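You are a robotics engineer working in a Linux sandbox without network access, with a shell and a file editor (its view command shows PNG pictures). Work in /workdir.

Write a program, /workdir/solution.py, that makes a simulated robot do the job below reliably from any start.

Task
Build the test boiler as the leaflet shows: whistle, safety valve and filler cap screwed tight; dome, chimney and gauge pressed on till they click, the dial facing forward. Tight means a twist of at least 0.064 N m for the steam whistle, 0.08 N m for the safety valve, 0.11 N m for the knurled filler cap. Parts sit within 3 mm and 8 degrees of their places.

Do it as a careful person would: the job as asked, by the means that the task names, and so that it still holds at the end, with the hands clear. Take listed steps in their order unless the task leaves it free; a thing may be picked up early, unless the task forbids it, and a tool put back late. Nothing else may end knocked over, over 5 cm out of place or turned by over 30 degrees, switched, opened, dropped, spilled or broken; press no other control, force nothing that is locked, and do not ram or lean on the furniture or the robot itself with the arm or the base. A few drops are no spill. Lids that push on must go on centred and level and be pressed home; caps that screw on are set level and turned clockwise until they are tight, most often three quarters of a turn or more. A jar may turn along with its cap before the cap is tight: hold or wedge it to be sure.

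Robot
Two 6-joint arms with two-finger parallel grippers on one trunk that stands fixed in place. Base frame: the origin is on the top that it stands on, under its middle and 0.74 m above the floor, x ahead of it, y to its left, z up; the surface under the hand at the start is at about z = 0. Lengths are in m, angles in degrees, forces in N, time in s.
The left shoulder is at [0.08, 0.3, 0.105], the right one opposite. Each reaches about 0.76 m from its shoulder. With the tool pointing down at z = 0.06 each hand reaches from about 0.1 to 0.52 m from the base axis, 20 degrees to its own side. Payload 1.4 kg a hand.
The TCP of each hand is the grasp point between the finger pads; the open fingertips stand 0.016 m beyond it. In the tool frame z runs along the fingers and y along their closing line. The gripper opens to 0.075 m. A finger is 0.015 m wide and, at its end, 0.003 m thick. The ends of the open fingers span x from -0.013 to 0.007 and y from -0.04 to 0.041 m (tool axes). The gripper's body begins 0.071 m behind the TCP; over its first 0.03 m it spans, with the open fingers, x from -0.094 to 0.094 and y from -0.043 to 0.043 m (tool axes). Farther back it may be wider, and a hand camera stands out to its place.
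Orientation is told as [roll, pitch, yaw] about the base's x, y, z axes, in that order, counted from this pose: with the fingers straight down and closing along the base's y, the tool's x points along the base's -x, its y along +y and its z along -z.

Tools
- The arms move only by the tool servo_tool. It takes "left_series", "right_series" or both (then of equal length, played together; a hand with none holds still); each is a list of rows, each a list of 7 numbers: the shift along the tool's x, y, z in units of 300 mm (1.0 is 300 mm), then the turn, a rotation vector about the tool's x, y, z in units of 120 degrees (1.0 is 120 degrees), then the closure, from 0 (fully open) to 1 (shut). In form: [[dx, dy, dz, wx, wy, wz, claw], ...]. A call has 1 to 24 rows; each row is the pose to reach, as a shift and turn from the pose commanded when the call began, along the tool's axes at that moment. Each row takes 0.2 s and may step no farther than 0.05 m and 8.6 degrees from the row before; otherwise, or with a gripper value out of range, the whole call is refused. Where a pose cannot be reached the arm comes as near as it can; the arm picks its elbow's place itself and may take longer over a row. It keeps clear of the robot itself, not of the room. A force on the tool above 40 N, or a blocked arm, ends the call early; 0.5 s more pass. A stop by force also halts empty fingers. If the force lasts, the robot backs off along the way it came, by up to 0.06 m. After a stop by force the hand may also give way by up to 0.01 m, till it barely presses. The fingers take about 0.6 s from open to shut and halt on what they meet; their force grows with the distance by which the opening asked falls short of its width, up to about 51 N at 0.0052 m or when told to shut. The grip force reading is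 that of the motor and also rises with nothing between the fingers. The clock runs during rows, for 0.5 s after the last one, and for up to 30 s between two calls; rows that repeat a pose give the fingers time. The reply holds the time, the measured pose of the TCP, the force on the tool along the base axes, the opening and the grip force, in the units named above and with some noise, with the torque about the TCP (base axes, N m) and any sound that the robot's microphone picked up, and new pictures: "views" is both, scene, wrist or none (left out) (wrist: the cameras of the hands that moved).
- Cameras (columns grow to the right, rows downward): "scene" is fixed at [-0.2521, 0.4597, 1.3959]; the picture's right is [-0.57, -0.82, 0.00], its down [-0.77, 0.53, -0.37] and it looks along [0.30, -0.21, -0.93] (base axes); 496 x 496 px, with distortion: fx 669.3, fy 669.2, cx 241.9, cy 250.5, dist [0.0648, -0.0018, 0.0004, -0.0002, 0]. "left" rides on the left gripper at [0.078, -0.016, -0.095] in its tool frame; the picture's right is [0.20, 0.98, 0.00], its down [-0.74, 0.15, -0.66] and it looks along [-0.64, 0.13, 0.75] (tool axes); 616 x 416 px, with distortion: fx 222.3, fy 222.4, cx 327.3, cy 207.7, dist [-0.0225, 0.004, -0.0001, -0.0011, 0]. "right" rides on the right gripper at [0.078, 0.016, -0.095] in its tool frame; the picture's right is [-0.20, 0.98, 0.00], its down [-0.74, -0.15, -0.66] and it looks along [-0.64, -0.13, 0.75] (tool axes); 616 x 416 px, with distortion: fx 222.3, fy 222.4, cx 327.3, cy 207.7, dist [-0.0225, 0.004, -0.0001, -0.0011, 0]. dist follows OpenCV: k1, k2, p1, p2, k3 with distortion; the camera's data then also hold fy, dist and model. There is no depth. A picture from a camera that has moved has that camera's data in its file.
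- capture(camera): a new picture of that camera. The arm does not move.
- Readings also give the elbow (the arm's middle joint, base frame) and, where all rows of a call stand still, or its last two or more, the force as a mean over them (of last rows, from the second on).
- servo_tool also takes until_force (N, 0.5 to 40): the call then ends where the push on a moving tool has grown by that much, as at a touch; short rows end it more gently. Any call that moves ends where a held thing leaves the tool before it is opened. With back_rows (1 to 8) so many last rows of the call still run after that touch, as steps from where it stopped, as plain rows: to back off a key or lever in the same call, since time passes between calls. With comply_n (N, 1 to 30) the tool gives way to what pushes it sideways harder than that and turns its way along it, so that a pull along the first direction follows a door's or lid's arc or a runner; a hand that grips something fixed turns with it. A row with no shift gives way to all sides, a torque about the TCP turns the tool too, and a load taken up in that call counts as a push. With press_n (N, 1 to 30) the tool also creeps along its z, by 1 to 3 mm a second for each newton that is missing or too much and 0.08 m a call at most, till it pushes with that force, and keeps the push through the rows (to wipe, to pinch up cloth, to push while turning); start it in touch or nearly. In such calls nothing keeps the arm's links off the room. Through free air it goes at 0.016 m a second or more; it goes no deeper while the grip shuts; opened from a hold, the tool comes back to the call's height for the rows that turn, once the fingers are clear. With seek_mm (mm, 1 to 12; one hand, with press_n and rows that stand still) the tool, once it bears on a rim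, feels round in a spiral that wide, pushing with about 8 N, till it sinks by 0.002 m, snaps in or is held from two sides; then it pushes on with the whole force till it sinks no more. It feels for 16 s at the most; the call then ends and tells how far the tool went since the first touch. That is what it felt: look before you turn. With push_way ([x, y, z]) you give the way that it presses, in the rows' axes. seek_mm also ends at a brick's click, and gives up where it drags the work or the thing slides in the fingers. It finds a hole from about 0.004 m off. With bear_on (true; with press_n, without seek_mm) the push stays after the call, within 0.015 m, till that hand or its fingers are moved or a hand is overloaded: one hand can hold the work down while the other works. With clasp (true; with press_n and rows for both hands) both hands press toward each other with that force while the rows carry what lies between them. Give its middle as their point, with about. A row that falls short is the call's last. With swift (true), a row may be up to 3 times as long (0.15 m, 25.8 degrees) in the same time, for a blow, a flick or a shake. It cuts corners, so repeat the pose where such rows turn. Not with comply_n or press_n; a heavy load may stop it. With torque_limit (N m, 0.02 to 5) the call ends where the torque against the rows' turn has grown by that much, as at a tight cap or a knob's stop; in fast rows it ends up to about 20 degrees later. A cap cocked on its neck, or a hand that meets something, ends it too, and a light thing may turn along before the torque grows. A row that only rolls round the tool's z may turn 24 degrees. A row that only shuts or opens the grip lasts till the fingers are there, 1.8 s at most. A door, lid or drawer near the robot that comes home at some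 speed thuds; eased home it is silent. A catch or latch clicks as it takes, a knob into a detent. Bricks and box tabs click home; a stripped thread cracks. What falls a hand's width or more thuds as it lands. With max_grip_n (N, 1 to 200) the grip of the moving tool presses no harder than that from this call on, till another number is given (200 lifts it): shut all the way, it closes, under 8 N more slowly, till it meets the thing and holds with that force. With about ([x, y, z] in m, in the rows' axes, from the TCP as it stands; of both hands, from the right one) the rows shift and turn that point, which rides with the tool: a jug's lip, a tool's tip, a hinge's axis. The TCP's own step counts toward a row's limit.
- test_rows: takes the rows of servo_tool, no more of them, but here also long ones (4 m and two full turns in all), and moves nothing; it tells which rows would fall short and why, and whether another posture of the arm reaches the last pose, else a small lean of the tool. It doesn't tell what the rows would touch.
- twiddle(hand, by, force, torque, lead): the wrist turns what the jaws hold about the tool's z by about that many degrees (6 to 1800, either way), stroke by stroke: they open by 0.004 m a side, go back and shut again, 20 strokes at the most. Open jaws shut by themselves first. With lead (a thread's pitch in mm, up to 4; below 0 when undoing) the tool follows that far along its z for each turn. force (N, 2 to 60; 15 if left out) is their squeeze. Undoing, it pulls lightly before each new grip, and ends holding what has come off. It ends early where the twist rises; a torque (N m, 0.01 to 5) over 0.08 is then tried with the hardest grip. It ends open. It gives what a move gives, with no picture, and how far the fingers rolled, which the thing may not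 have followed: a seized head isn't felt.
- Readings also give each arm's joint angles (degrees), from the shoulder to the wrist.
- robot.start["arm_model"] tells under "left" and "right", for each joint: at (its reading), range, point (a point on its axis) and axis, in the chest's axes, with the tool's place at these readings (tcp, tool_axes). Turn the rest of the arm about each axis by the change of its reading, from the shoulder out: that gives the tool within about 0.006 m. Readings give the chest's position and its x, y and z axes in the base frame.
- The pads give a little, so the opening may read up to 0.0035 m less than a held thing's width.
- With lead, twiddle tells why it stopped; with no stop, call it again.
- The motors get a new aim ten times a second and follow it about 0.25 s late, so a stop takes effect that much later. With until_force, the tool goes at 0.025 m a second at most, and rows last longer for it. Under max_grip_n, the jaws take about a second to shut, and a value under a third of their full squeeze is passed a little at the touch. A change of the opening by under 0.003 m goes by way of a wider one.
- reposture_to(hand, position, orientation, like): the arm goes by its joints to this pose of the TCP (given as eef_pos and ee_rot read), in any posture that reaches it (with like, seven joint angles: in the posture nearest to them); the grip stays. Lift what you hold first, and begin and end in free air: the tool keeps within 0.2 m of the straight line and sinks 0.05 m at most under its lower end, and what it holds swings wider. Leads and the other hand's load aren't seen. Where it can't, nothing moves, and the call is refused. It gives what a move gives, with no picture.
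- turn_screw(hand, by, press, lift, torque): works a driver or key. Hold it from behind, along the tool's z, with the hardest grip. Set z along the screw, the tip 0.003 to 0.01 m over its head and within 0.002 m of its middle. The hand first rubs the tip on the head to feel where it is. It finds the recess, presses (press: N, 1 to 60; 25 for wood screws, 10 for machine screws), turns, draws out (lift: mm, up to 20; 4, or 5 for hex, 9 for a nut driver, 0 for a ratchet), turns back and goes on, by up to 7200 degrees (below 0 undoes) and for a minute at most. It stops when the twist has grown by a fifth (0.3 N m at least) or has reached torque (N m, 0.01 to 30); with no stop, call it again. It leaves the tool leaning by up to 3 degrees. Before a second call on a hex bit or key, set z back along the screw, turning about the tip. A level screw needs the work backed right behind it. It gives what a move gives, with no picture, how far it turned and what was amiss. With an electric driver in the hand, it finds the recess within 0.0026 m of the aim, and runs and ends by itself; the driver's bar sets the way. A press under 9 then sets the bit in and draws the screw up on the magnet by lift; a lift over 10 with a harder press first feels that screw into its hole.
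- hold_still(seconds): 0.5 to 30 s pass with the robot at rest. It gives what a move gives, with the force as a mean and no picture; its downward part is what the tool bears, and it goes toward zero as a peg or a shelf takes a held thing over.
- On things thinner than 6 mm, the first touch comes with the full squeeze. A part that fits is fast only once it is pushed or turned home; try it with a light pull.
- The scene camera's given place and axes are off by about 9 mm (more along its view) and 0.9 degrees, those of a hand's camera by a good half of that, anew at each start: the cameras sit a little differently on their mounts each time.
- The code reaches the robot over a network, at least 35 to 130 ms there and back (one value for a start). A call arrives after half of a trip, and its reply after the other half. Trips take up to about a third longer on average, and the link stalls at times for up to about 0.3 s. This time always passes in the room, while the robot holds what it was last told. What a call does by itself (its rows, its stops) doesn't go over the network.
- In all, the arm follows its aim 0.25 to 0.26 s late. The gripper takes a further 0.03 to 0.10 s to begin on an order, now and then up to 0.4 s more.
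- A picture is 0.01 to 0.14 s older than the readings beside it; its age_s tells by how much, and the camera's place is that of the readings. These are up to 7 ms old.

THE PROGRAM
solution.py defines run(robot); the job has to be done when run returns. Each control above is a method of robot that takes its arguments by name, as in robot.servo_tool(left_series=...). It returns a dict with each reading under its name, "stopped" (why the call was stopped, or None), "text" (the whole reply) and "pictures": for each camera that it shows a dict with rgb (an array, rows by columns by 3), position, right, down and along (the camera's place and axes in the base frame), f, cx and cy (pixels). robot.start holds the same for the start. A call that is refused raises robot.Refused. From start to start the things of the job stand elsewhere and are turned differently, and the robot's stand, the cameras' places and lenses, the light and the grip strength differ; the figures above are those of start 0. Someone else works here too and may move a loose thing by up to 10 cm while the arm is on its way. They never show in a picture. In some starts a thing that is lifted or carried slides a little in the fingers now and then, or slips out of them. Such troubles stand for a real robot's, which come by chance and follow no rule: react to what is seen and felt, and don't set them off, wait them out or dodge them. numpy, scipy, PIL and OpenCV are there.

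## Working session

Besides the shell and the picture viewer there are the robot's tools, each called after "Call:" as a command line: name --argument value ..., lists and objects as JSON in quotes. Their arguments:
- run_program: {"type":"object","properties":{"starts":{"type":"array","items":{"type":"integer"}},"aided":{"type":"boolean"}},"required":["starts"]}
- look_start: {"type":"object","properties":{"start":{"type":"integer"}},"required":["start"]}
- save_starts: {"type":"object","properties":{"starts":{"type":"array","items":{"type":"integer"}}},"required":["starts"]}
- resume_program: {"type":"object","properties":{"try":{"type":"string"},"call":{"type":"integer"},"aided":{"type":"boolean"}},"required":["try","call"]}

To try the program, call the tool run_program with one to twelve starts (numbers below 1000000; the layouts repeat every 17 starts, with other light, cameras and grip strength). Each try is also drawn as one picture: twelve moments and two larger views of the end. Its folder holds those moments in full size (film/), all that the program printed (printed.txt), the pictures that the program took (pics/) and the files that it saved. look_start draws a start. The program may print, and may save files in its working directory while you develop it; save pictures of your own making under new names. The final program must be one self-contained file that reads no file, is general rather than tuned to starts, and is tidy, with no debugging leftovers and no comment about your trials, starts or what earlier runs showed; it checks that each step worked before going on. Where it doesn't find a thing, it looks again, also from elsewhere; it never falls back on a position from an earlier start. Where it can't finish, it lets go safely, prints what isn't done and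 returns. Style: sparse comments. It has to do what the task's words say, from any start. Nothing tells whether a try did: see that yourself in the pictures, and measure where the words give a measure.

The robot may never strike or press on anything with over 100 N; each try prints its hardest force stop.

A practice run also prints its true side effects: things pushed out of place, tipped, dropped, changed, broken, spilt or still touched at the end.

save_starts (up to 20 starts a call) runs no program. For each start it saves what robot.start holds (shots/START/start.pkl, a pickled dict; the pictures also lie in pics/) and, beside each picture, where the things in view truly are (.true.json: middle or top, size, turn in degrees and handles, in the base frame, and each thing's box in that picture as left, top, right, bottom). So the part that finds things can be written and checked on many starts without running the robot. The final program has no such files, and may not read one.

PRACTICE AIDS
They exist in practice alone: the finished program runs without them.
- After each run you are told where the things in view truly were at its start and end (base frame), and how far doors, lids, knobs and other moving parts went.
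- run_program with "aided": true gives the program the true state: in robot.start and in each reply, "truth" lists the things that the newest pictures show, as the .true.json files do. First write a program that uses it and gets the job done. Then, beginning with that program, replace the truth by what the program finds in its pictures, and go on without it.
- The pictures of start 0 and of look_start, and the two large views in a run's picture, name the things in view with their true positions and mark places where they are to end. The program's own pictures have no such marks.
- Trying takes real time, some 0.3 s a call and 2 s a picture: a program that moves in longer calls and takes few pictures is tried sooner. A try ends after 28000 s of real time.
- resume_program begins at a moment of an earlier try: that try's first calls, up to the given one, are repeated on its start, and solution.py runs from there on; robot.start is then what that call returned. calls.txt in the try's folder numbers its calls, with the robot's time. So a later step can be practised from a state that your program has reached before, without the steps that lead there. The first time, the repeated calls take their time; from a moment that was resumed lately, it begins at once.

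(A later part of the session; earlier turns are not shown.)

```bash
cd /workdir; wc -l src/* dev/*.py; cat build.sh
```

```text
   239 src/a_shapes.py
   175 src/b_vision.py
   150 src/c_world.py
   311 src/d_arm.py
   120 src/e_space.py
   141 src/f_parts.py
   331 src/h_step.py
    53 src/i_job.py
    11 dev/an.py
     4 dev/b1.py
    20 dev/b2.py
    12 dev/b3.py
    23 dev/ba1.py
    69 dev/ba2.py
    72 dev/base0.py
    11 dev/ck.py
    50 dev/dry.py
    15 dev/e1.py
    19 dev/e2.py
    26 dev/e3.py
    23 dev/e4.py
     4 dev/ed.py
    23 dev/f1.py
     9 dev/f2.py
    17 dev/f3.py
    15 dev/f4.py
    11 dev/f5.py
    31 dev/f6.py
    20 dev/f7.py
    27 dev/f8.py
    29 dev/f9.py
    82 dev/fitlib.py
    12 dev/g1.py
    16 dev/g2.py
    26 dev/g3.py
    28 dev/g4.py
    14 dev/g5.py
    94 dev/harness.py
    11 dev/inhand.py
    18 dev/k1.py
    18 dev/mont.py
     7 dev/off.py
    33 dev/play.py
    13 dev/plot.py
    26 dev/r1.py
    21 dev/r2.py
     9 dev/reach.py
    46 dev/rp.py
    48 dev/sfit.py
     7 dev/shorts.py
    21 dev/sv.py
    11 dev/t1.py
    17 dev/t2.py
    10 dev/t3.py
    13 dev/t4.py
    13 dev/t5.py
    19 dev/t6.py
     9 dev/t7.py
     5 dev/t8.py
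    11 dev/t9.py
   177 dev/vis0.py
    16 dev/x1.py
    40 dev/x10.py
    10 dev/x11.py
    20 dev/x12.py
    31 dev/x13.py
    18 dev/x2.py
    23 dev/x3.py
    16 dev/x4.py
    19 dev/x5.py
    10 dev/x6.py
    24 dev/x7.py
    11 dev/x8.py
    40 dev/x9.py
    20 dev/xlib.py
  3194 total
#!/bin/bash
# usage: build.sh [dev tail files...]; without arguments: the final program (no #DBG lines)
cd /workdir
if [ $# -eq 0 ]; then cat src/[a-z]_*.py | grep -v '#DBG' > solution.py; else cat src/[a-z]_*.py "$@" > solution.py; fi
python3 -m py_compile solution.py; rm -rf __pycache__
```

```bash
cd /workdir; cat src/a_shapes.py
```

```text
"""Builds the test boiler: burner, barrel, three screwed and three pressed fittings.

Known shapes are fitted to the edges in the hand cameras' pictures. One Kalman filter holds the places of all
things together with the errors of the arms, and the joints' friction is fed forward for fine moves.
"""
import heapq

import cv2
import numpy as np
from scipy.spatial.transform import Rotation

MM = 1e-3
DEG = np.pi / 180
EYE = np.eye(4)
DOWN = np.diag([-1., 1., -1., 1.])


class Trouble(Exception):
    pass


class Stopped(Trouble):
    pass


# ---------------------------------------------------------------- poses

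def pose(R, p=(0, 0, 0)):
    T = np.eye(4)
    T[:3, :3], T[:3, 3] = R, p
    return T


def twist(v):
    return pose(cv2.Rodrigues(np.array(v[3:], float))[0], v[:3])


def untwist(T):
    return np.r_[T[:3, 3], Rotation.from_matrix(T[:3, :3]).as_rotvec()]


def shift(x=0., y=0., z=0.):
    return pose(np.eye(3), (x, y, z))


def turn(x=0., y=0., z=0.):
    return twist([0, 0, 0, x, y, z])


def inv(T):
    return pose(T[:3, :3].T, -T[:3, :3].T @ T[:3, 3])


def apply(T, X):
    return np.asarray(X) @ T[:3, :3].T + T[:3, 3]


def between(A, B):
    return untwist(inv(A) @ B)


def adjoint(T):
    R = T[:3, :3]
    return np.block([[R, np.cross(T[:3, 3], R.T).T], [np.zeros((3, 3)), R]])


def heading(T):
    return np.arctan2(-T[0, 1], T[1, 1])


def wrap(angle, period=2 * np.pi):
    return (angle + period / 2) % period - period / 2


def norm(v):
    return np.linalg.norm(v, axis=-1)


def unit(v):
    return v / np.maximum(norm(v), 1e-12)[..., None]


def spread(shifts, turns):
    """Six standard deviations from millimetres and degrees."""
    return np.r_[np.broadcast_to(shifts, 3) * MM, np.broadcast_to(turns, 3) * DEG]


# ---------------------------------------------------------------- shapes, in millimetres

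def box(stuff, xs, ys, zs):
    ring = np.array([[xs[i], ys[j]] for i, j in ((0, 0), (1, 0), (1, 1), (0, 1))], float)
    return (stuff, *(np.c_[ring, [z] * 4] for z in zs))


def cone(stuff, radii, ends, at=(0, 0), axis=2, sides=24):
    a = np.arange(sides) * 2 * np.pi / sides
    ring = np.c_[np.cos(a), np.sin(a)] * (1 + 3.3 / sides ** 2 if sides > 6 else 1)
    rings = (np.c_[ring * r + at, [h] * sides] for r, h in zip(np.broadcast_to(radii, 2), ends))
    return (stuff, *(np.roll(r, axis + 1, 1) for r in rings))


def nut(flats, height):
    return cone('brass', flats / np.sqrt(3), (0, height), sides=6)


class Shape:
    """A union of convex prisms, with points sampled along their edges."""

    def __init__(self, solids, counts=None):
        parts, self.counts = [], []
        for k, (_, a, b) in enumerate(solids):
            n, a, b = len(a), a * MM, b * MM
            a1, b1, i = np.roll(a, -1, 0), np.roll(b, -1, 0), np.arange(n)
            normals = unit(np.vstack([np.cross(b1 - a, b - a1), np.cross(a, a1).sum(0), np.cross(b, b1).sum(0)]))
            on = np.vstack([(a + a1 + b + b1) / 4, a.mean(0), b.mean(0)])
            normals *= np.sign(((on - on[-2:].mean(0)) * normals).sum(1))[:, None]
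            start, run = np.vstack([a, b, a]), np.vstack([a1 - a, b1 - b, b - a])
            count = counts[k] if counts else np.maximum(1, np.round(norm(run) / MM)).astype(int)
            self.counts.append(count)
            e = np.repeat(np.arange(3 * n), count)
            step = run[e] / count[e, None]
            place = np.arange(len(e)) - (np.cumsum(count) - count)[e] + .5
            faces = np.c_[np.r_[i, i, i], np.r_[[n] * n, [n + 1] * n, (i - 1) % n]]
            parts.append((normals, (normals * on).sum(1), start[e] + step * place[:, None], step, normals[faces[e]]))
        self.normals, self.offsets, self.points, self.steps, self.flanks = map(np.concatenate, zip(*parts))
        sizes = [len(p[0]) for p in parts]
        self.first = np.cumsum(sizes) - sizes
        self.stuff = np.repeat([STUFFS.index(s[0]) for s in solids], sizes)
        self.sharp = (self.flanks[:, 0] * self.flanks[:, 1]).sum(1) < .85
        self.bounds = np.array([self.points.min(0) - MM, self.points.max(0) + MM])

    def cast(self, eye, rays):
        """Depth and face at which each ray enters the shape; depth 9 for a miss."""
        depth, face = np.full(len(rays), 9.), np.zeros(len(rays), int)
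        slabs = (self.bounds - eye)[:, None] / (rays + 1e-12)
        near = slabs.min(0).max(1) < slabs.max(0).min(1)
        if near.any():
            slope = (rays[near] @ self.normals.T + 1e-12).astype(np.float32)
            t = (self.offsets - self.normals @ eye).astype(np.float32) / slope
            entries = np.where(slope < 0, t, np.float32(-9))
            enter = np.maximum.reduceat(entries, self.first, 1)
            leave = np.minimum.reduceat(np.where(slope > 0, t, np.float32(9)), self.first, 1)
            enter[(enter > leave) | (enter < 0)] = 9
            depth[near] = least = enter.min(1)
            face[near] = (entries == least[:, None]).argmax(1)
        return depth, face

    def distance(self, points):
        """Lower bound of the distance of each point from the shape."""
        return np.maximum.reduceat(points @ self.normals.T - self.offsets, self.first, 1).min(1)


# Brightness, redness and yellowness of each material.
LOOKS = dict(black=(.75, 0, 0), wood=(1.15, .45, .1), table=(1.65, .17, .22), tray=(1.75, .02, .05),
             copper=(1.3, .55, .3), brass=(1.45, .2, .55), steel=(1.5, .02, .03), red=(1.2, 1., .05),
             white=(1.9, .02, .04), finger=(.9, .03, .03))
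STUFFS = list(LOOKS)
COLOURS = np.array(list(LOOKS.values()))

WORKS_X, POST_AT, PLATE_Z, CRADLE_Z = -10., (119., -30.15), 12., 36.
AXIS_Z, BUSH_Z, COLLAR_Z = 36., 67., 52.
# Place along the barrel, radius and length of the stud, and radius of its bush.
STUDS = dict(chimney=(-86, 8., 9, 13.9), whistle=(-44, 2.8, 8, 8.85), dome=(0, 10.5, 9, 14.55), valve=(44, 3.75, 8, 8.85),
             cap=(86, 4.75, 8, 8.85))


def coarse(stuff, a, b):
    """The same solid with eight sides at most, grown to hold it."""
    if len(a) < 16:
        return stuff, a, b
    return (stuff, *(ring.mean(0) + 1.07 * (ring[::len(ring) // 8] - ring.mean(0)) for ring in (a, b)))


def skin(solids, pitch):
    """Points spread over the sides of the solids, in metres."""
    points = []
    for _, a, b in solids:
        for t in np.linspace(0, 1, int(norm(b - a).max() / pitch) + 2):
            ring = a + t * (b - a)
            for p, q in zip(ring, np.roll(ring, -1, 0)):
                points += list(np.linspace(p, q, int(norm(q - p) / pitch) + 1, endpoint=False))
    return np.array(points) * MM


def firebox_solids():
    solids = [box('wood', (-135, 135), (-51.7, 51.7), (0, PLATE_Z))]
    for s in (-1, 1):
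        for xs, ys, zs in (((52.6, 89.4), (-26, 26), (PLATE_Z, CRADLE_Z)), ((86.5, 89.4), (-26, 26), (CRADLE_Z, 42.5)),
                           ((52.6, 89.4), (23, 26), (CRADLE_Z, 42.5)), ((52.6, 89.4), (-26, -23), (CRADLE_Z, 42.5)),
                           ((-52.6, 52.6), (16, 26), (PLATE_Z, 16.3)), ((27.7, 30.8), (-16, 16), (PLATE_Z, 16.3))):
            solids.append(box('black', WORKS_X + s * np.array(xs), s * np.array(ys), zs))
    return solids + [cone('brass', 8.8, (PLATE_Z, 15.6), POST_AT), cone('copper', 3, (15.6, 48), POST_AT, sides=16),
                     cone('brass', 7.8, (48, 51.8), POST_AT), cone('brass', 3.45, (51.8, 58.3), POST_AT),
                     cone('brass', (3.45, 2.4), (58.3, 60), POST_AT)]


def barrel_solids():
    shell = [('copper', 27.85, (-62.1, 102)), ('copper', (27.85, 25), (102, 105)), ('black', 27.6, (-104, -66.1))]
    shell += [('brass', 28.2, (x - 2, x + 2)) for x in (-64.1, -22, 22, 66)]
    solids = [cone(*ring, at=(0, AXIS_Z), axis=0, sides=40) for ring in shell]
    solids.append(box('black', (-85.2, 85.2), (-21.3, 21.3), (0, 17)))
    for name, (x, radius, length, bush) in STUDS.items():
        stud, bevel = ('copper', 1.5) if radius > 6 else ('brass', .7)
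        top = BUSH_Z + length
        solids += [cone('black' if name == 'chimney' else 'brass', bush, (57, BUSH_Z), (x, 0)),
                   cone(stud, radius, (BUSH_Z, top - 2.6), (x, 0)), cone(stud, (radius, radius - bevel), (top - 2.6, top), (x, 0))]
    return solids


def finger_solids(gap):
    sections = ((16, 5.4, -5.7, 0, 3), (-10.9, 6.2, -28.5, .6, 7), (-53.9, 6.3, -67.3, 3.5, 24.5))
    solids = []
    for s in (-1, 1):
        rings = [box('', (back, front), (s * (gap / 2 + inner), s * (gap / 2 + outer)), (z,))[1]
                 for z, front, back, inner, outer in sections]
        solids += [('finger', a, b) for a, b in zip(rings, rings[1:])]
    return solids


SOLIDS = dict(
    leaflet=[('white', *(np.array([[x, -96, 0], [x, 96, 0], [x, 38, 265]], float) for x in (-210, 210)))],
    firebox=firebox_solids(),
    barrel=barrel_solids(),
    burner=[box('brass', (-27, 27), (-15, 15), (0, 15.3)), box('white', (-25.5, 25.5), (-13.3, 13.3), (15.3, 16)),
            *(cone('black', .7, (16, 16.02), (5 * i, 5 * j - 7.5), sides=8) for i in range(-4, 5) for j in range(4))],
    whistle=[nut(13.8, 10), cone('brass', 2.9, (10, 14.4), sides=12), cone('steel', 6, (14.4, 35.3)),
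             cone('steel', (6, 2.95), (35.3, 38.6))],
    valve=[nut(15.7, 9.5), cone('brass', 6.9, (9.5, 15.4)), cone('black', 4.5, (15.4, 27), sides=12),
           cone('red', 6.9, (27, 31.3))],
    cap=[nut(18.4, 9.3), cone('brass', 10.65, (9.3, 18.5))],
    dome=[cone('brass', 14.75, (0, 15.7)), cone('brass', (14.75, 14.3), (15.7, 18.9)), cone('brass', (14.3, 6.95), (18.9, 27.8))],
    chimney=[cone('black', 13.95, (0, .5)), cone('black', (13.95, 10.75), (.5, 2.7)), cone('black', 10.75, (2.7, 63.4)),
             cone('copper', (11, 14), (63.4, 71.8)), cone('black', 8, (71.8, 71.82))],
    gauge=[nut(15.7, 10.3), cone('brass', 2.7, (10.3, 15), sides=12), cone('brass', 15.6, (-5.8, 5.7), (29.1, 0), axis=1),
           cone('white', 15, (-6, -5.8), (29.1, 0), axis=1)])
SHAPES = {name: Shape(solids) for name, solids in SOLIDS.items()}
HULLS = {name: Shape([coarse(*s) for s in solids if norm(s[2] - s[1]).max() > .5]) for name, solids in SOLIDS.items()}
```

```bash
cd /workdir; cat src/b_vision.py
```

```text
# ---------------------------------------------------------------- pictures

class Picture:
    def __init__(self, shot):
        self.rgb = shot['rgb']
        self.size = np.array(self.rgb.shape[1::-1])
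        self.focal = np.array([shot['f'], shot.get('fy', shot['f'])])
        self.centre = np.array([shot['cx'], shot['cy']])
        self.lens = np.array(shot.get('dist', np.zeros(5)), float)
        axes = np.array([shot['right'], shot['down'], shot['along']]).T
        self.given = pose(Rotation.from_matrix(axes).as_matrix(), shot['position'])
        r, g, b = np.moveaxis(self.rgb.astype(np.float32) / 255, 2, 0)
        self.look = np.dstack([2 * np.sqrt(.3 * r + .59 * g + .11 * b + .02),
                               2 * (r - g) / (r + g + .15), 1.2 * (g - b) / (g + b + .15)])
        self.hidden = np.zeros(self.rgb.shape[:2], bool)
        self.slopes = {}

    def project(self, X):
        x, y = np.moveaxis(np.clip(X[..., :2] / np.maximum(X[..., 2:], 1e-3), -2.5, 2.5), -1, 0)
        k1, k2, p1, p2, k3 = self.lens
        r2 = x * x + y * y
        g = 1 + r2 * (k1 + r2 * (k2 + r2 * k3))
        return np.stack([x * g + 2 * p1 * x * y + p2 * (r2 + 2 * x * x),
                         y * g + 2 * p2 * x * y + p1 * (r2 + 2 * y * y)], -1) * self.focal + self.centre

    def rays(self, pixels):
        u = cv2.undistortPoints((np.reshape(pixels, (-1, 1, 2)) - self.centre) / self.focal, np.eye(3), self.lens)
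        return unit(np.c_[u[:, 0], np.ones(len(u))])

    def shows(self, pixels):
        u = np.clip(pixels.round().astype(int), 0, self.size - 1)
        return ((u > 2) & (u < self.size - 3)).all(-1) & ~self.hidden[u[..., 1], u[..., 0]]

    def sample(self, pixels):
        return cv2.remap(self.look, pixels.astype(np.float32), None, cv2.INTER_LINEAR, borderMode=cv2.BORDER_REPLICATE)

    def gradients(self, blur):
        """Blurred unit gradients of the three channels, and their direction regardless of sign."""
        if blur not in self.slopes:
            smooth = cv2.GaussianBlur(self.look, (0, 0), .8)
            gx, gy = (cv2.Sobel(smooth, cv2.CV_32F, dx, 1 - dx) / 8 for dx in (1, 0))
            size = np.sqrt((gx ** 2 + gy ** 2).sum(2, keepdims=True) + .04 ** 2)
            gx, gy = gx / size, gy / size
            g = np.dstack([gx, gy, (gx ** 2 - gy ** 2).sum(2), 2 * (gx * gy).sum(2)])
            g[self.hidden] = 0
            g = cv2.GaussianBlur(g, (0, 0), blur) * np.float32(np.hypot(1, blur / 1.5))
            g[[0, -1]] = g[:, [0, -1]] = 0
            self.slopes[blur] = g
        return self.slopes[blur]


class Outline:
    """The edges that a shape at T (in the camera's frame) shows, with other shapes around it."""

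    def __init__(self, picture, shape, T, others=(), ground='table'):
        self.picture, self.T = picture, T
        facing = ((inv(T)[:3, 3] - shape.points)[:, None] * shape.flanks).sum(2) > 0
        i = np.flatnonzero((facing[:, 0] ^ facing[:, 1]) | (facing[:, 0] & shape.sharp))
        X = apply(T, shape.points[i])
        pixels = picture.project(X)
        along = picture.project(apply(T, shape.points[i] + shape.steps[i])) - pixels
        keep = (X[:, 2] > .015) & picture.shows(pixels) & (i * .618034 % 1 < norm(along) / 1.5)
        i, X, pixels, across = i[keep], X[keep], pixels[keep], unit(along[keep, ::-1] * [1, -1])
        n = len(i)
        depth, stuff, normal = np.full(3 * n, 9.), np.full(3 * n, STUFFS.index(ground)), np.zeros((3 * n, 3))
        if n:
            rays = np.vstack([unit(X), picture.rays(pixels - .6 * across), picture.rays(pixels + .6 * across)])
            for other, at in [(shape, T), *others]:
                d, face = other.cast(inv(at)[:3, 3], rays @ at[:3, :3])
                near = d < depth
                depth[near], stuff[near] = d[near], other.stuff[face[near]]
                normal[near] = other.normals[face[near]] @ at[:3, :3].T
        depth, stuff, normal = depth.reshape(3, n), stuff.reshape(3, n), normal.reshape(3, n, 3)
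        keep = (stuff[1] != stuff[2]) | ((normal[1] * normal[2]).sum(1) < .85) | (abs(depth[1] - depth[2]) > .008)
        keep &= depth[0] > norm(X) - .4 * MM
        self.index, self.pixels, self.across = i[keep], pixels[keep], across[keep]
        self.points = shape.points[self.index]
        change = COLOURS[stuff[2, keep]] - COLOURS[stuff[1, keep]]
        self.change, self.contrast = unit(change), np.clip(norm(change) / .5, .2, 1)

    def __len__(self):
        return len(self.index)

    def flow(self):
        """Pixel motion of each edge point for the six motions of the shape."""
        moved = [self.picture.project(apply(self.T @ twist(e * 1e-5), self.points)) for e in np.eye(6)]
        return (np.stack(moved, 2) - self.pixels[..., None]) / 1e-5

    def peaks(self, reach):
        """Offsets and weights of the picture's strongest edges across each edge point."""
        s = np.arange(-reach - .5, reach + .51, .5)
        line = self.pixels[:, None] + s[:, None] * self.across[:, None]
        aside = self.across[:, None, ::-1] * [.8, -.8]
        look = sum(self.picture.sample(line + k * aside) for k in (-1, 0, 1)) / 3
        slope = look[:, 2:] - look[:, :-2]
        size = norm(slope)
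        agrees = np.clip(.35 + (slope * self.change[:, None]).sum(2) / (size + 1e-6), .03, 1)
        agrees = np.where(self.change.any(1)[:, None], agrees, .7)
        a, b, c = size[:, :-2], size[:, 1:-1], size[:, 2:]
        weight = ((b >= a) & (b > c)) * agrees[:, 1:-1] * b ** 2 / (b ** 2 + .09 ** 2)
        offset = s[2:-2] + .5 * np.clip((a - c) / (2 * (a - 2 * b + c) - 1e-9), -.5, .5)
        best = np.argsort(-weight, 1)[:, :6]
        return np.take_along_axis(offset, best, 1), np.take_along_axis(weight, best, 1)

    def rate(self, pixels, pick, blur):
        """How well the picked edge points match the picture when moved to each row of pixels."""
        n, d = self.across[pick], self.change[pick]
        wanted = np.c_[.6 * d * n[:, :1], .6 * d * n[:, 1:], .4 * (n[:, 0] ** 2 - n[:, 1] ** 2), .8 * n[:, 0] * n[:, 1]]
        u = np.clip(pixels + .5, 0, self.picture.size - 1).astype(int)
        found = self.picture.gradients(blur)[u[..., 1], u[..., 0]]
        return found.reshape(len(u), -1) @ wanted.astype(np.float32).ravel() / len(pick)

    def some(self, count):
        return np.unique(np.linspace(0, len(self) - 1, count).astype(int))


def pull(offsets, weights, moved, width):
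    near = weights * np.exp(-.5 * ((offsets - moved[:, None]) / width) ** 2)
    total = near.sum(1)
    return (near * offsets).sum(1) / (total + 1e-9), np.minimum(total, 1)


class Fit:
    """Moves a shape from `start` onto the picture's edges, under a prior around `expected`."""

    def __init__(self, draw, start, expected, cov, widths):
        self.T, self.score, self.count, self.merit, self.surprise = start, 0., 0, -9., 0.
        prior = np.linalg.inv(cov)
        for width in widths:
            edges = draw(self.T)
            if len(edges) < 12:
                self.score = 0.
                return
            offsets, weights = edges.peaks(int(2 * width + 2))
            J = np.einsum('nij,ni->nj', edges.flow(), edges.across)
            away, x = between(expected, self.T), np.zeros(6)
            for k in range(6):
                target, hit = pull(offsets, weights, J @ x, width * (1 - .06 * k))
                trust = hit / (hit + .15) * .15 / min(width, 1.5) ** 2
                self.info = J.T @ (J * trust[:, None])
                x = np.linalg.solve(self.info + prior, J.T @ (trust * target) - prior @ away)
            self.T, self.score, self.count = self.T @ twist(x), np.average(hit, weights=edges.contrast), len(edges)
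        self.surprise = np.sqrt((away + x) @ prior @ (away + x))
        self.merit = self.score - .004 * self.surprise ** 2


def track(draw, expected, cov):
    """Searches the likely poses along the directions that show most, then refines the best of them."""
    edges = draw(expected)
    if len(edges) < 12:
        return Fit(draw, expected, expected, cov, [1])
    pick, root = edges.some(120), np.linalg.cholesky(cov)
    flow = edges.flow()[pick] @ root
    power, ways = np.linalg.eigh(np.einsum('nij,nik->jk', flow, flow) / len(pick))
    reach = 3 * np.sqrt(np.maximum(power, 0))
    if reach[-1] < 2.5:
        return Fit(draw, expected, expected, cov, (1.2, .8))
    pitch = 1.5
    while np.prod(2 * np.round(reach / pitch) + 1) > 20000:
        pitch *= 1.2
    axes = [np.linspace(-3, 3, 2 * n + 1) if n else [0.] for n in np.round(reach / pitch).astype(int)]
    z = np.stack(np.meshgrid(*axes, indexing='ij'), -1).reshape(-1, 6) @ ways.T
    z = z[norm(z) < 4.2]
    blur, moves = max(1., round(pitch * .6)), flow.reshape(-1, 6).T
    rates = np.concatenate([edges.rate(edges.pixels[pick] + (part @ moves).reshape(len(part), -1, 2), pick, blur)
                            for part in np.array_split(z, len(z) // 2000 + 1)]) - .003 * norm(z) ** 2
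    widths = [w for w in (5, 3.2, 2) if w < 1.2 * pitch] + [1.4, 1., .8]
    fits, top = [], rates.max()
    while len(fits) < 3 and rates.max() >= top - .2 * abs(top):
        best = z[rates.argmax()]
        fits.append(Fit(draw, expected @ twist(root @ best), expected, cov, widths))
        rates[norm((z - best) @ ways * reach / 3) < 2 * pitch] = -9
    return max(fits, key=lambda fit: fit.merit)
```

```bash
cd /workdir; cat src/c_world.py
```

```text
# ---------------------------------------------------------------- what is known

def doubts(doubt, frame=EYE):
    """Covariance of a thing's pose from deviations along the axes of a frame that rides on it."""
    G = adjoint(frame) * doubt
    return G @ G.T


class Swell:
    """How much too large a thing's model is, which makes the thing seem farther off."""

    def __init__(self, world):
        self.value, self.slot = 0., world.enter(self, [.007])

    def nudge(self, error):
        self.value += error[0]


class Thing:
    """A rigid thing whose pose is held relative to a parent: an arm, another thing, or the room."""

    def __init__(self, world, name, T, doubt, parent=None, ground='table'):
        self.world, self.name, self.shape, self.hull = world, name, SHAPES.get(name), HULLS.get(name)
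        self.local, self.parent, self.ground = T, parent, ground
        self.slot, self.swell = world.enter(self, doubt), Swell(world)
        self.jolt, self.steady = None, False

    @property
    def pose(self):
        return self.parent.pose @ self.local if self.parent else self.local

    def jacobian(self):
        A = adjoint(inv(self.local)) @ self.parent.jacobian() if self.parent else np.zeros((6, len(self.world.cov)))
        A[:, self.slot] += np.eye(6)
        return A

    def nudge(self, error):
        self.local = self.local @ twist(error)

    def spin(self, yaw):
        """Turns the thing's own frame about its z, with its doubts."""
        F = np.eye(len(self.world.cov))
        F[self.slot, self.slot] = adjoint(turn(z=-yaw))
        self.local, self.world.cov = self.local @ turn(z=yaw), F @ self.world.cov @ F.T

    def loosen(self, doubt, frame=EYE):
        self.world.cov[self.slot, self.slot] += doubts(doubt, frame)

    def loosen_depth(self, camera):
        """Doubts how far the thing is from the camera, but not how it looks there."""
        g = np.zeros(len(self.world.cov))
        g[self.slot][:3] = self.shape.bounds.mean(0) - (inv(self.pose) @ camera.pose)[:3, 3]
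        g[self.swell.slot] = -1
        self.world.cov += np.outer(g, g) * .03 ** 2

    def forget(self, T, doubt, parent=None):
        self.local, self.parent = T, parent
        self.world.cov[self.slot] = self.world.cov[:, self.slot] = 0
        self.loosen(doubt)

    def attach(self, parent):
        self.local, A = self.world.relation(parent, self)
        F = np.eye(len(self.world.cov))
        F[self.slot] = A
        self.world.cov, self.parent = F @ self.world.cov @ F.T, parent


class World:
    def __init__(self):
        self.cov, self.members, self.things = np.zeros((0, 0)), [], {}

    def enter(self, member, doubt):
        n = len(self.cov)
        self.cov = np.pad(self.cov, (0, len(doubt)))
        self.cov[n:, n:] = np.diag(np.square(doubt))
        self.members.append(member)
        return slice(n, len(self.cov))

    @staticmethod
    def relation(frame, thing):
        """Pose of a thing in another's frame (None: the room), and how it depends on the filter's errors."""
        if frame is None:
            return thing.pose, thing.jacobian()
        T = inv(frame.pose) @ thing.pose
        return T, thing.jacobian() - adjoint(inv(T)) @ frame.jacobian()

    def sighting(self, camera, thing):
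        """Like relation, for the pose at which the thing's model would look as the thing does."""
        T, A = self.relation(camera, thing)
        ray = thing.shape.bounds.mean(0) - inv(T)[:3, 3]
        A[:3, thing.swell.slot] += ray[:, None]
        return T @ shift(*ray * thing.swell.value), A

    def nudge(self, error):
        for member in self.members:
            member.nudge(error[member.slot])

    def measure(self, A, residual, noise):
        gain = self.cov @ A.T @ np.linalg.inv(A @ self.cov @ A.T + np.diag(np.square(noise)))
        self.nudge(gain @ residual)
        self.shrink(gain @ A @ self.cov)

    def shrink(self, amount):
        self.cov = self.cov - (amount + amount.T) / 2

    def assume(self, frame, thing, T, noise, point=EYE):
        """Takes in that a point of the thing lies at T in the frame; infinite noise leaves that freedom alone."""
        now, A = self.relation(frame, thing)
        known = np.isfinite(noise)
        self.measure((adjoint(inv(point)) @ A)[known], between(now @ point, T)[known], noise[known])

    def match(self, picture, camera, thing, extras, jolt=None):
        """Fits a thing in a picture; with a jolt, as if it had that much more doubt."""
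        T, A = self.sighting(camera, thing)
        view = inv(camera.pose)
        others = [(t.shape, view @ t.pose) for t in self.things.values() if t is not thing] + list(extras)
        middle = shift(*thing.shape.bounds.mean(0))
        ray = unit(inv(T @ middle)[:3, 3]) * .5 * MM * (1 + .04 / norm(np.ptp(thing.shape.bounds, axis=0)))
        floor = adjoint(middle) @ np.c_[np.diag(spread(.12, .08)), np.r_[ray, 0, 0, 0]]
        cov = A @ self.cov @ A.T + floor @ floor.T + (0 if jolt is None else jolt)
        fit = track(lambda at: Outline(picture, thing.shape, at, others, thing.ground), T, cov)
        fit.cov, fit.jolt, fit.good = cov, jolt, fit.score > (.17 if jolt is None else .25) and fit.surprise < 6
        return fit

    def accept(self, camera, thing, fit):
        if fit.jolt is not None:
            self.cov[thing.slot, thing.slot] += fit.jolt
        T, A = self.sighting(camera, thing)
        link = self.cov @ A.T
        gain = link @ np.linalg.inv(fit.cov)
        goal = T @ twist(A @ gain @ between(T, fit.T))
        self.nudge(gain @ between(T, fit.T))
        self.nudge(gain @ between(self.sighting(camera, thing)[0], goal))
        self.shrink(link @ fit.info @ np.linalg.inv(np.eye(6) + fit.cov @ fit.info) @ link.T)

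    def spot(self, picture, camera, thing, extras=()):
        """Takes in where a picture shows a thing: near its known place, or else after the jolt that it may have had."""
        fit = self.match(picture, camera, thing, extras)
        fit.jolted = False
        if thing.jolt is not None:
            wide = self.match(picture, camera, thing, extras, thing.jolt)
            fit.gain = wide.merit - fit.merit  #DBG
            if wide.good and (wide.merit > fit.merit + .07):
                wide.gain = fit.gain  #DBG
                fit, wide.jolted = wide, True
        if fit.good and (fit.jolted or not thing.steady):
            self.accept(camera, thing, fit)
        return fit
```

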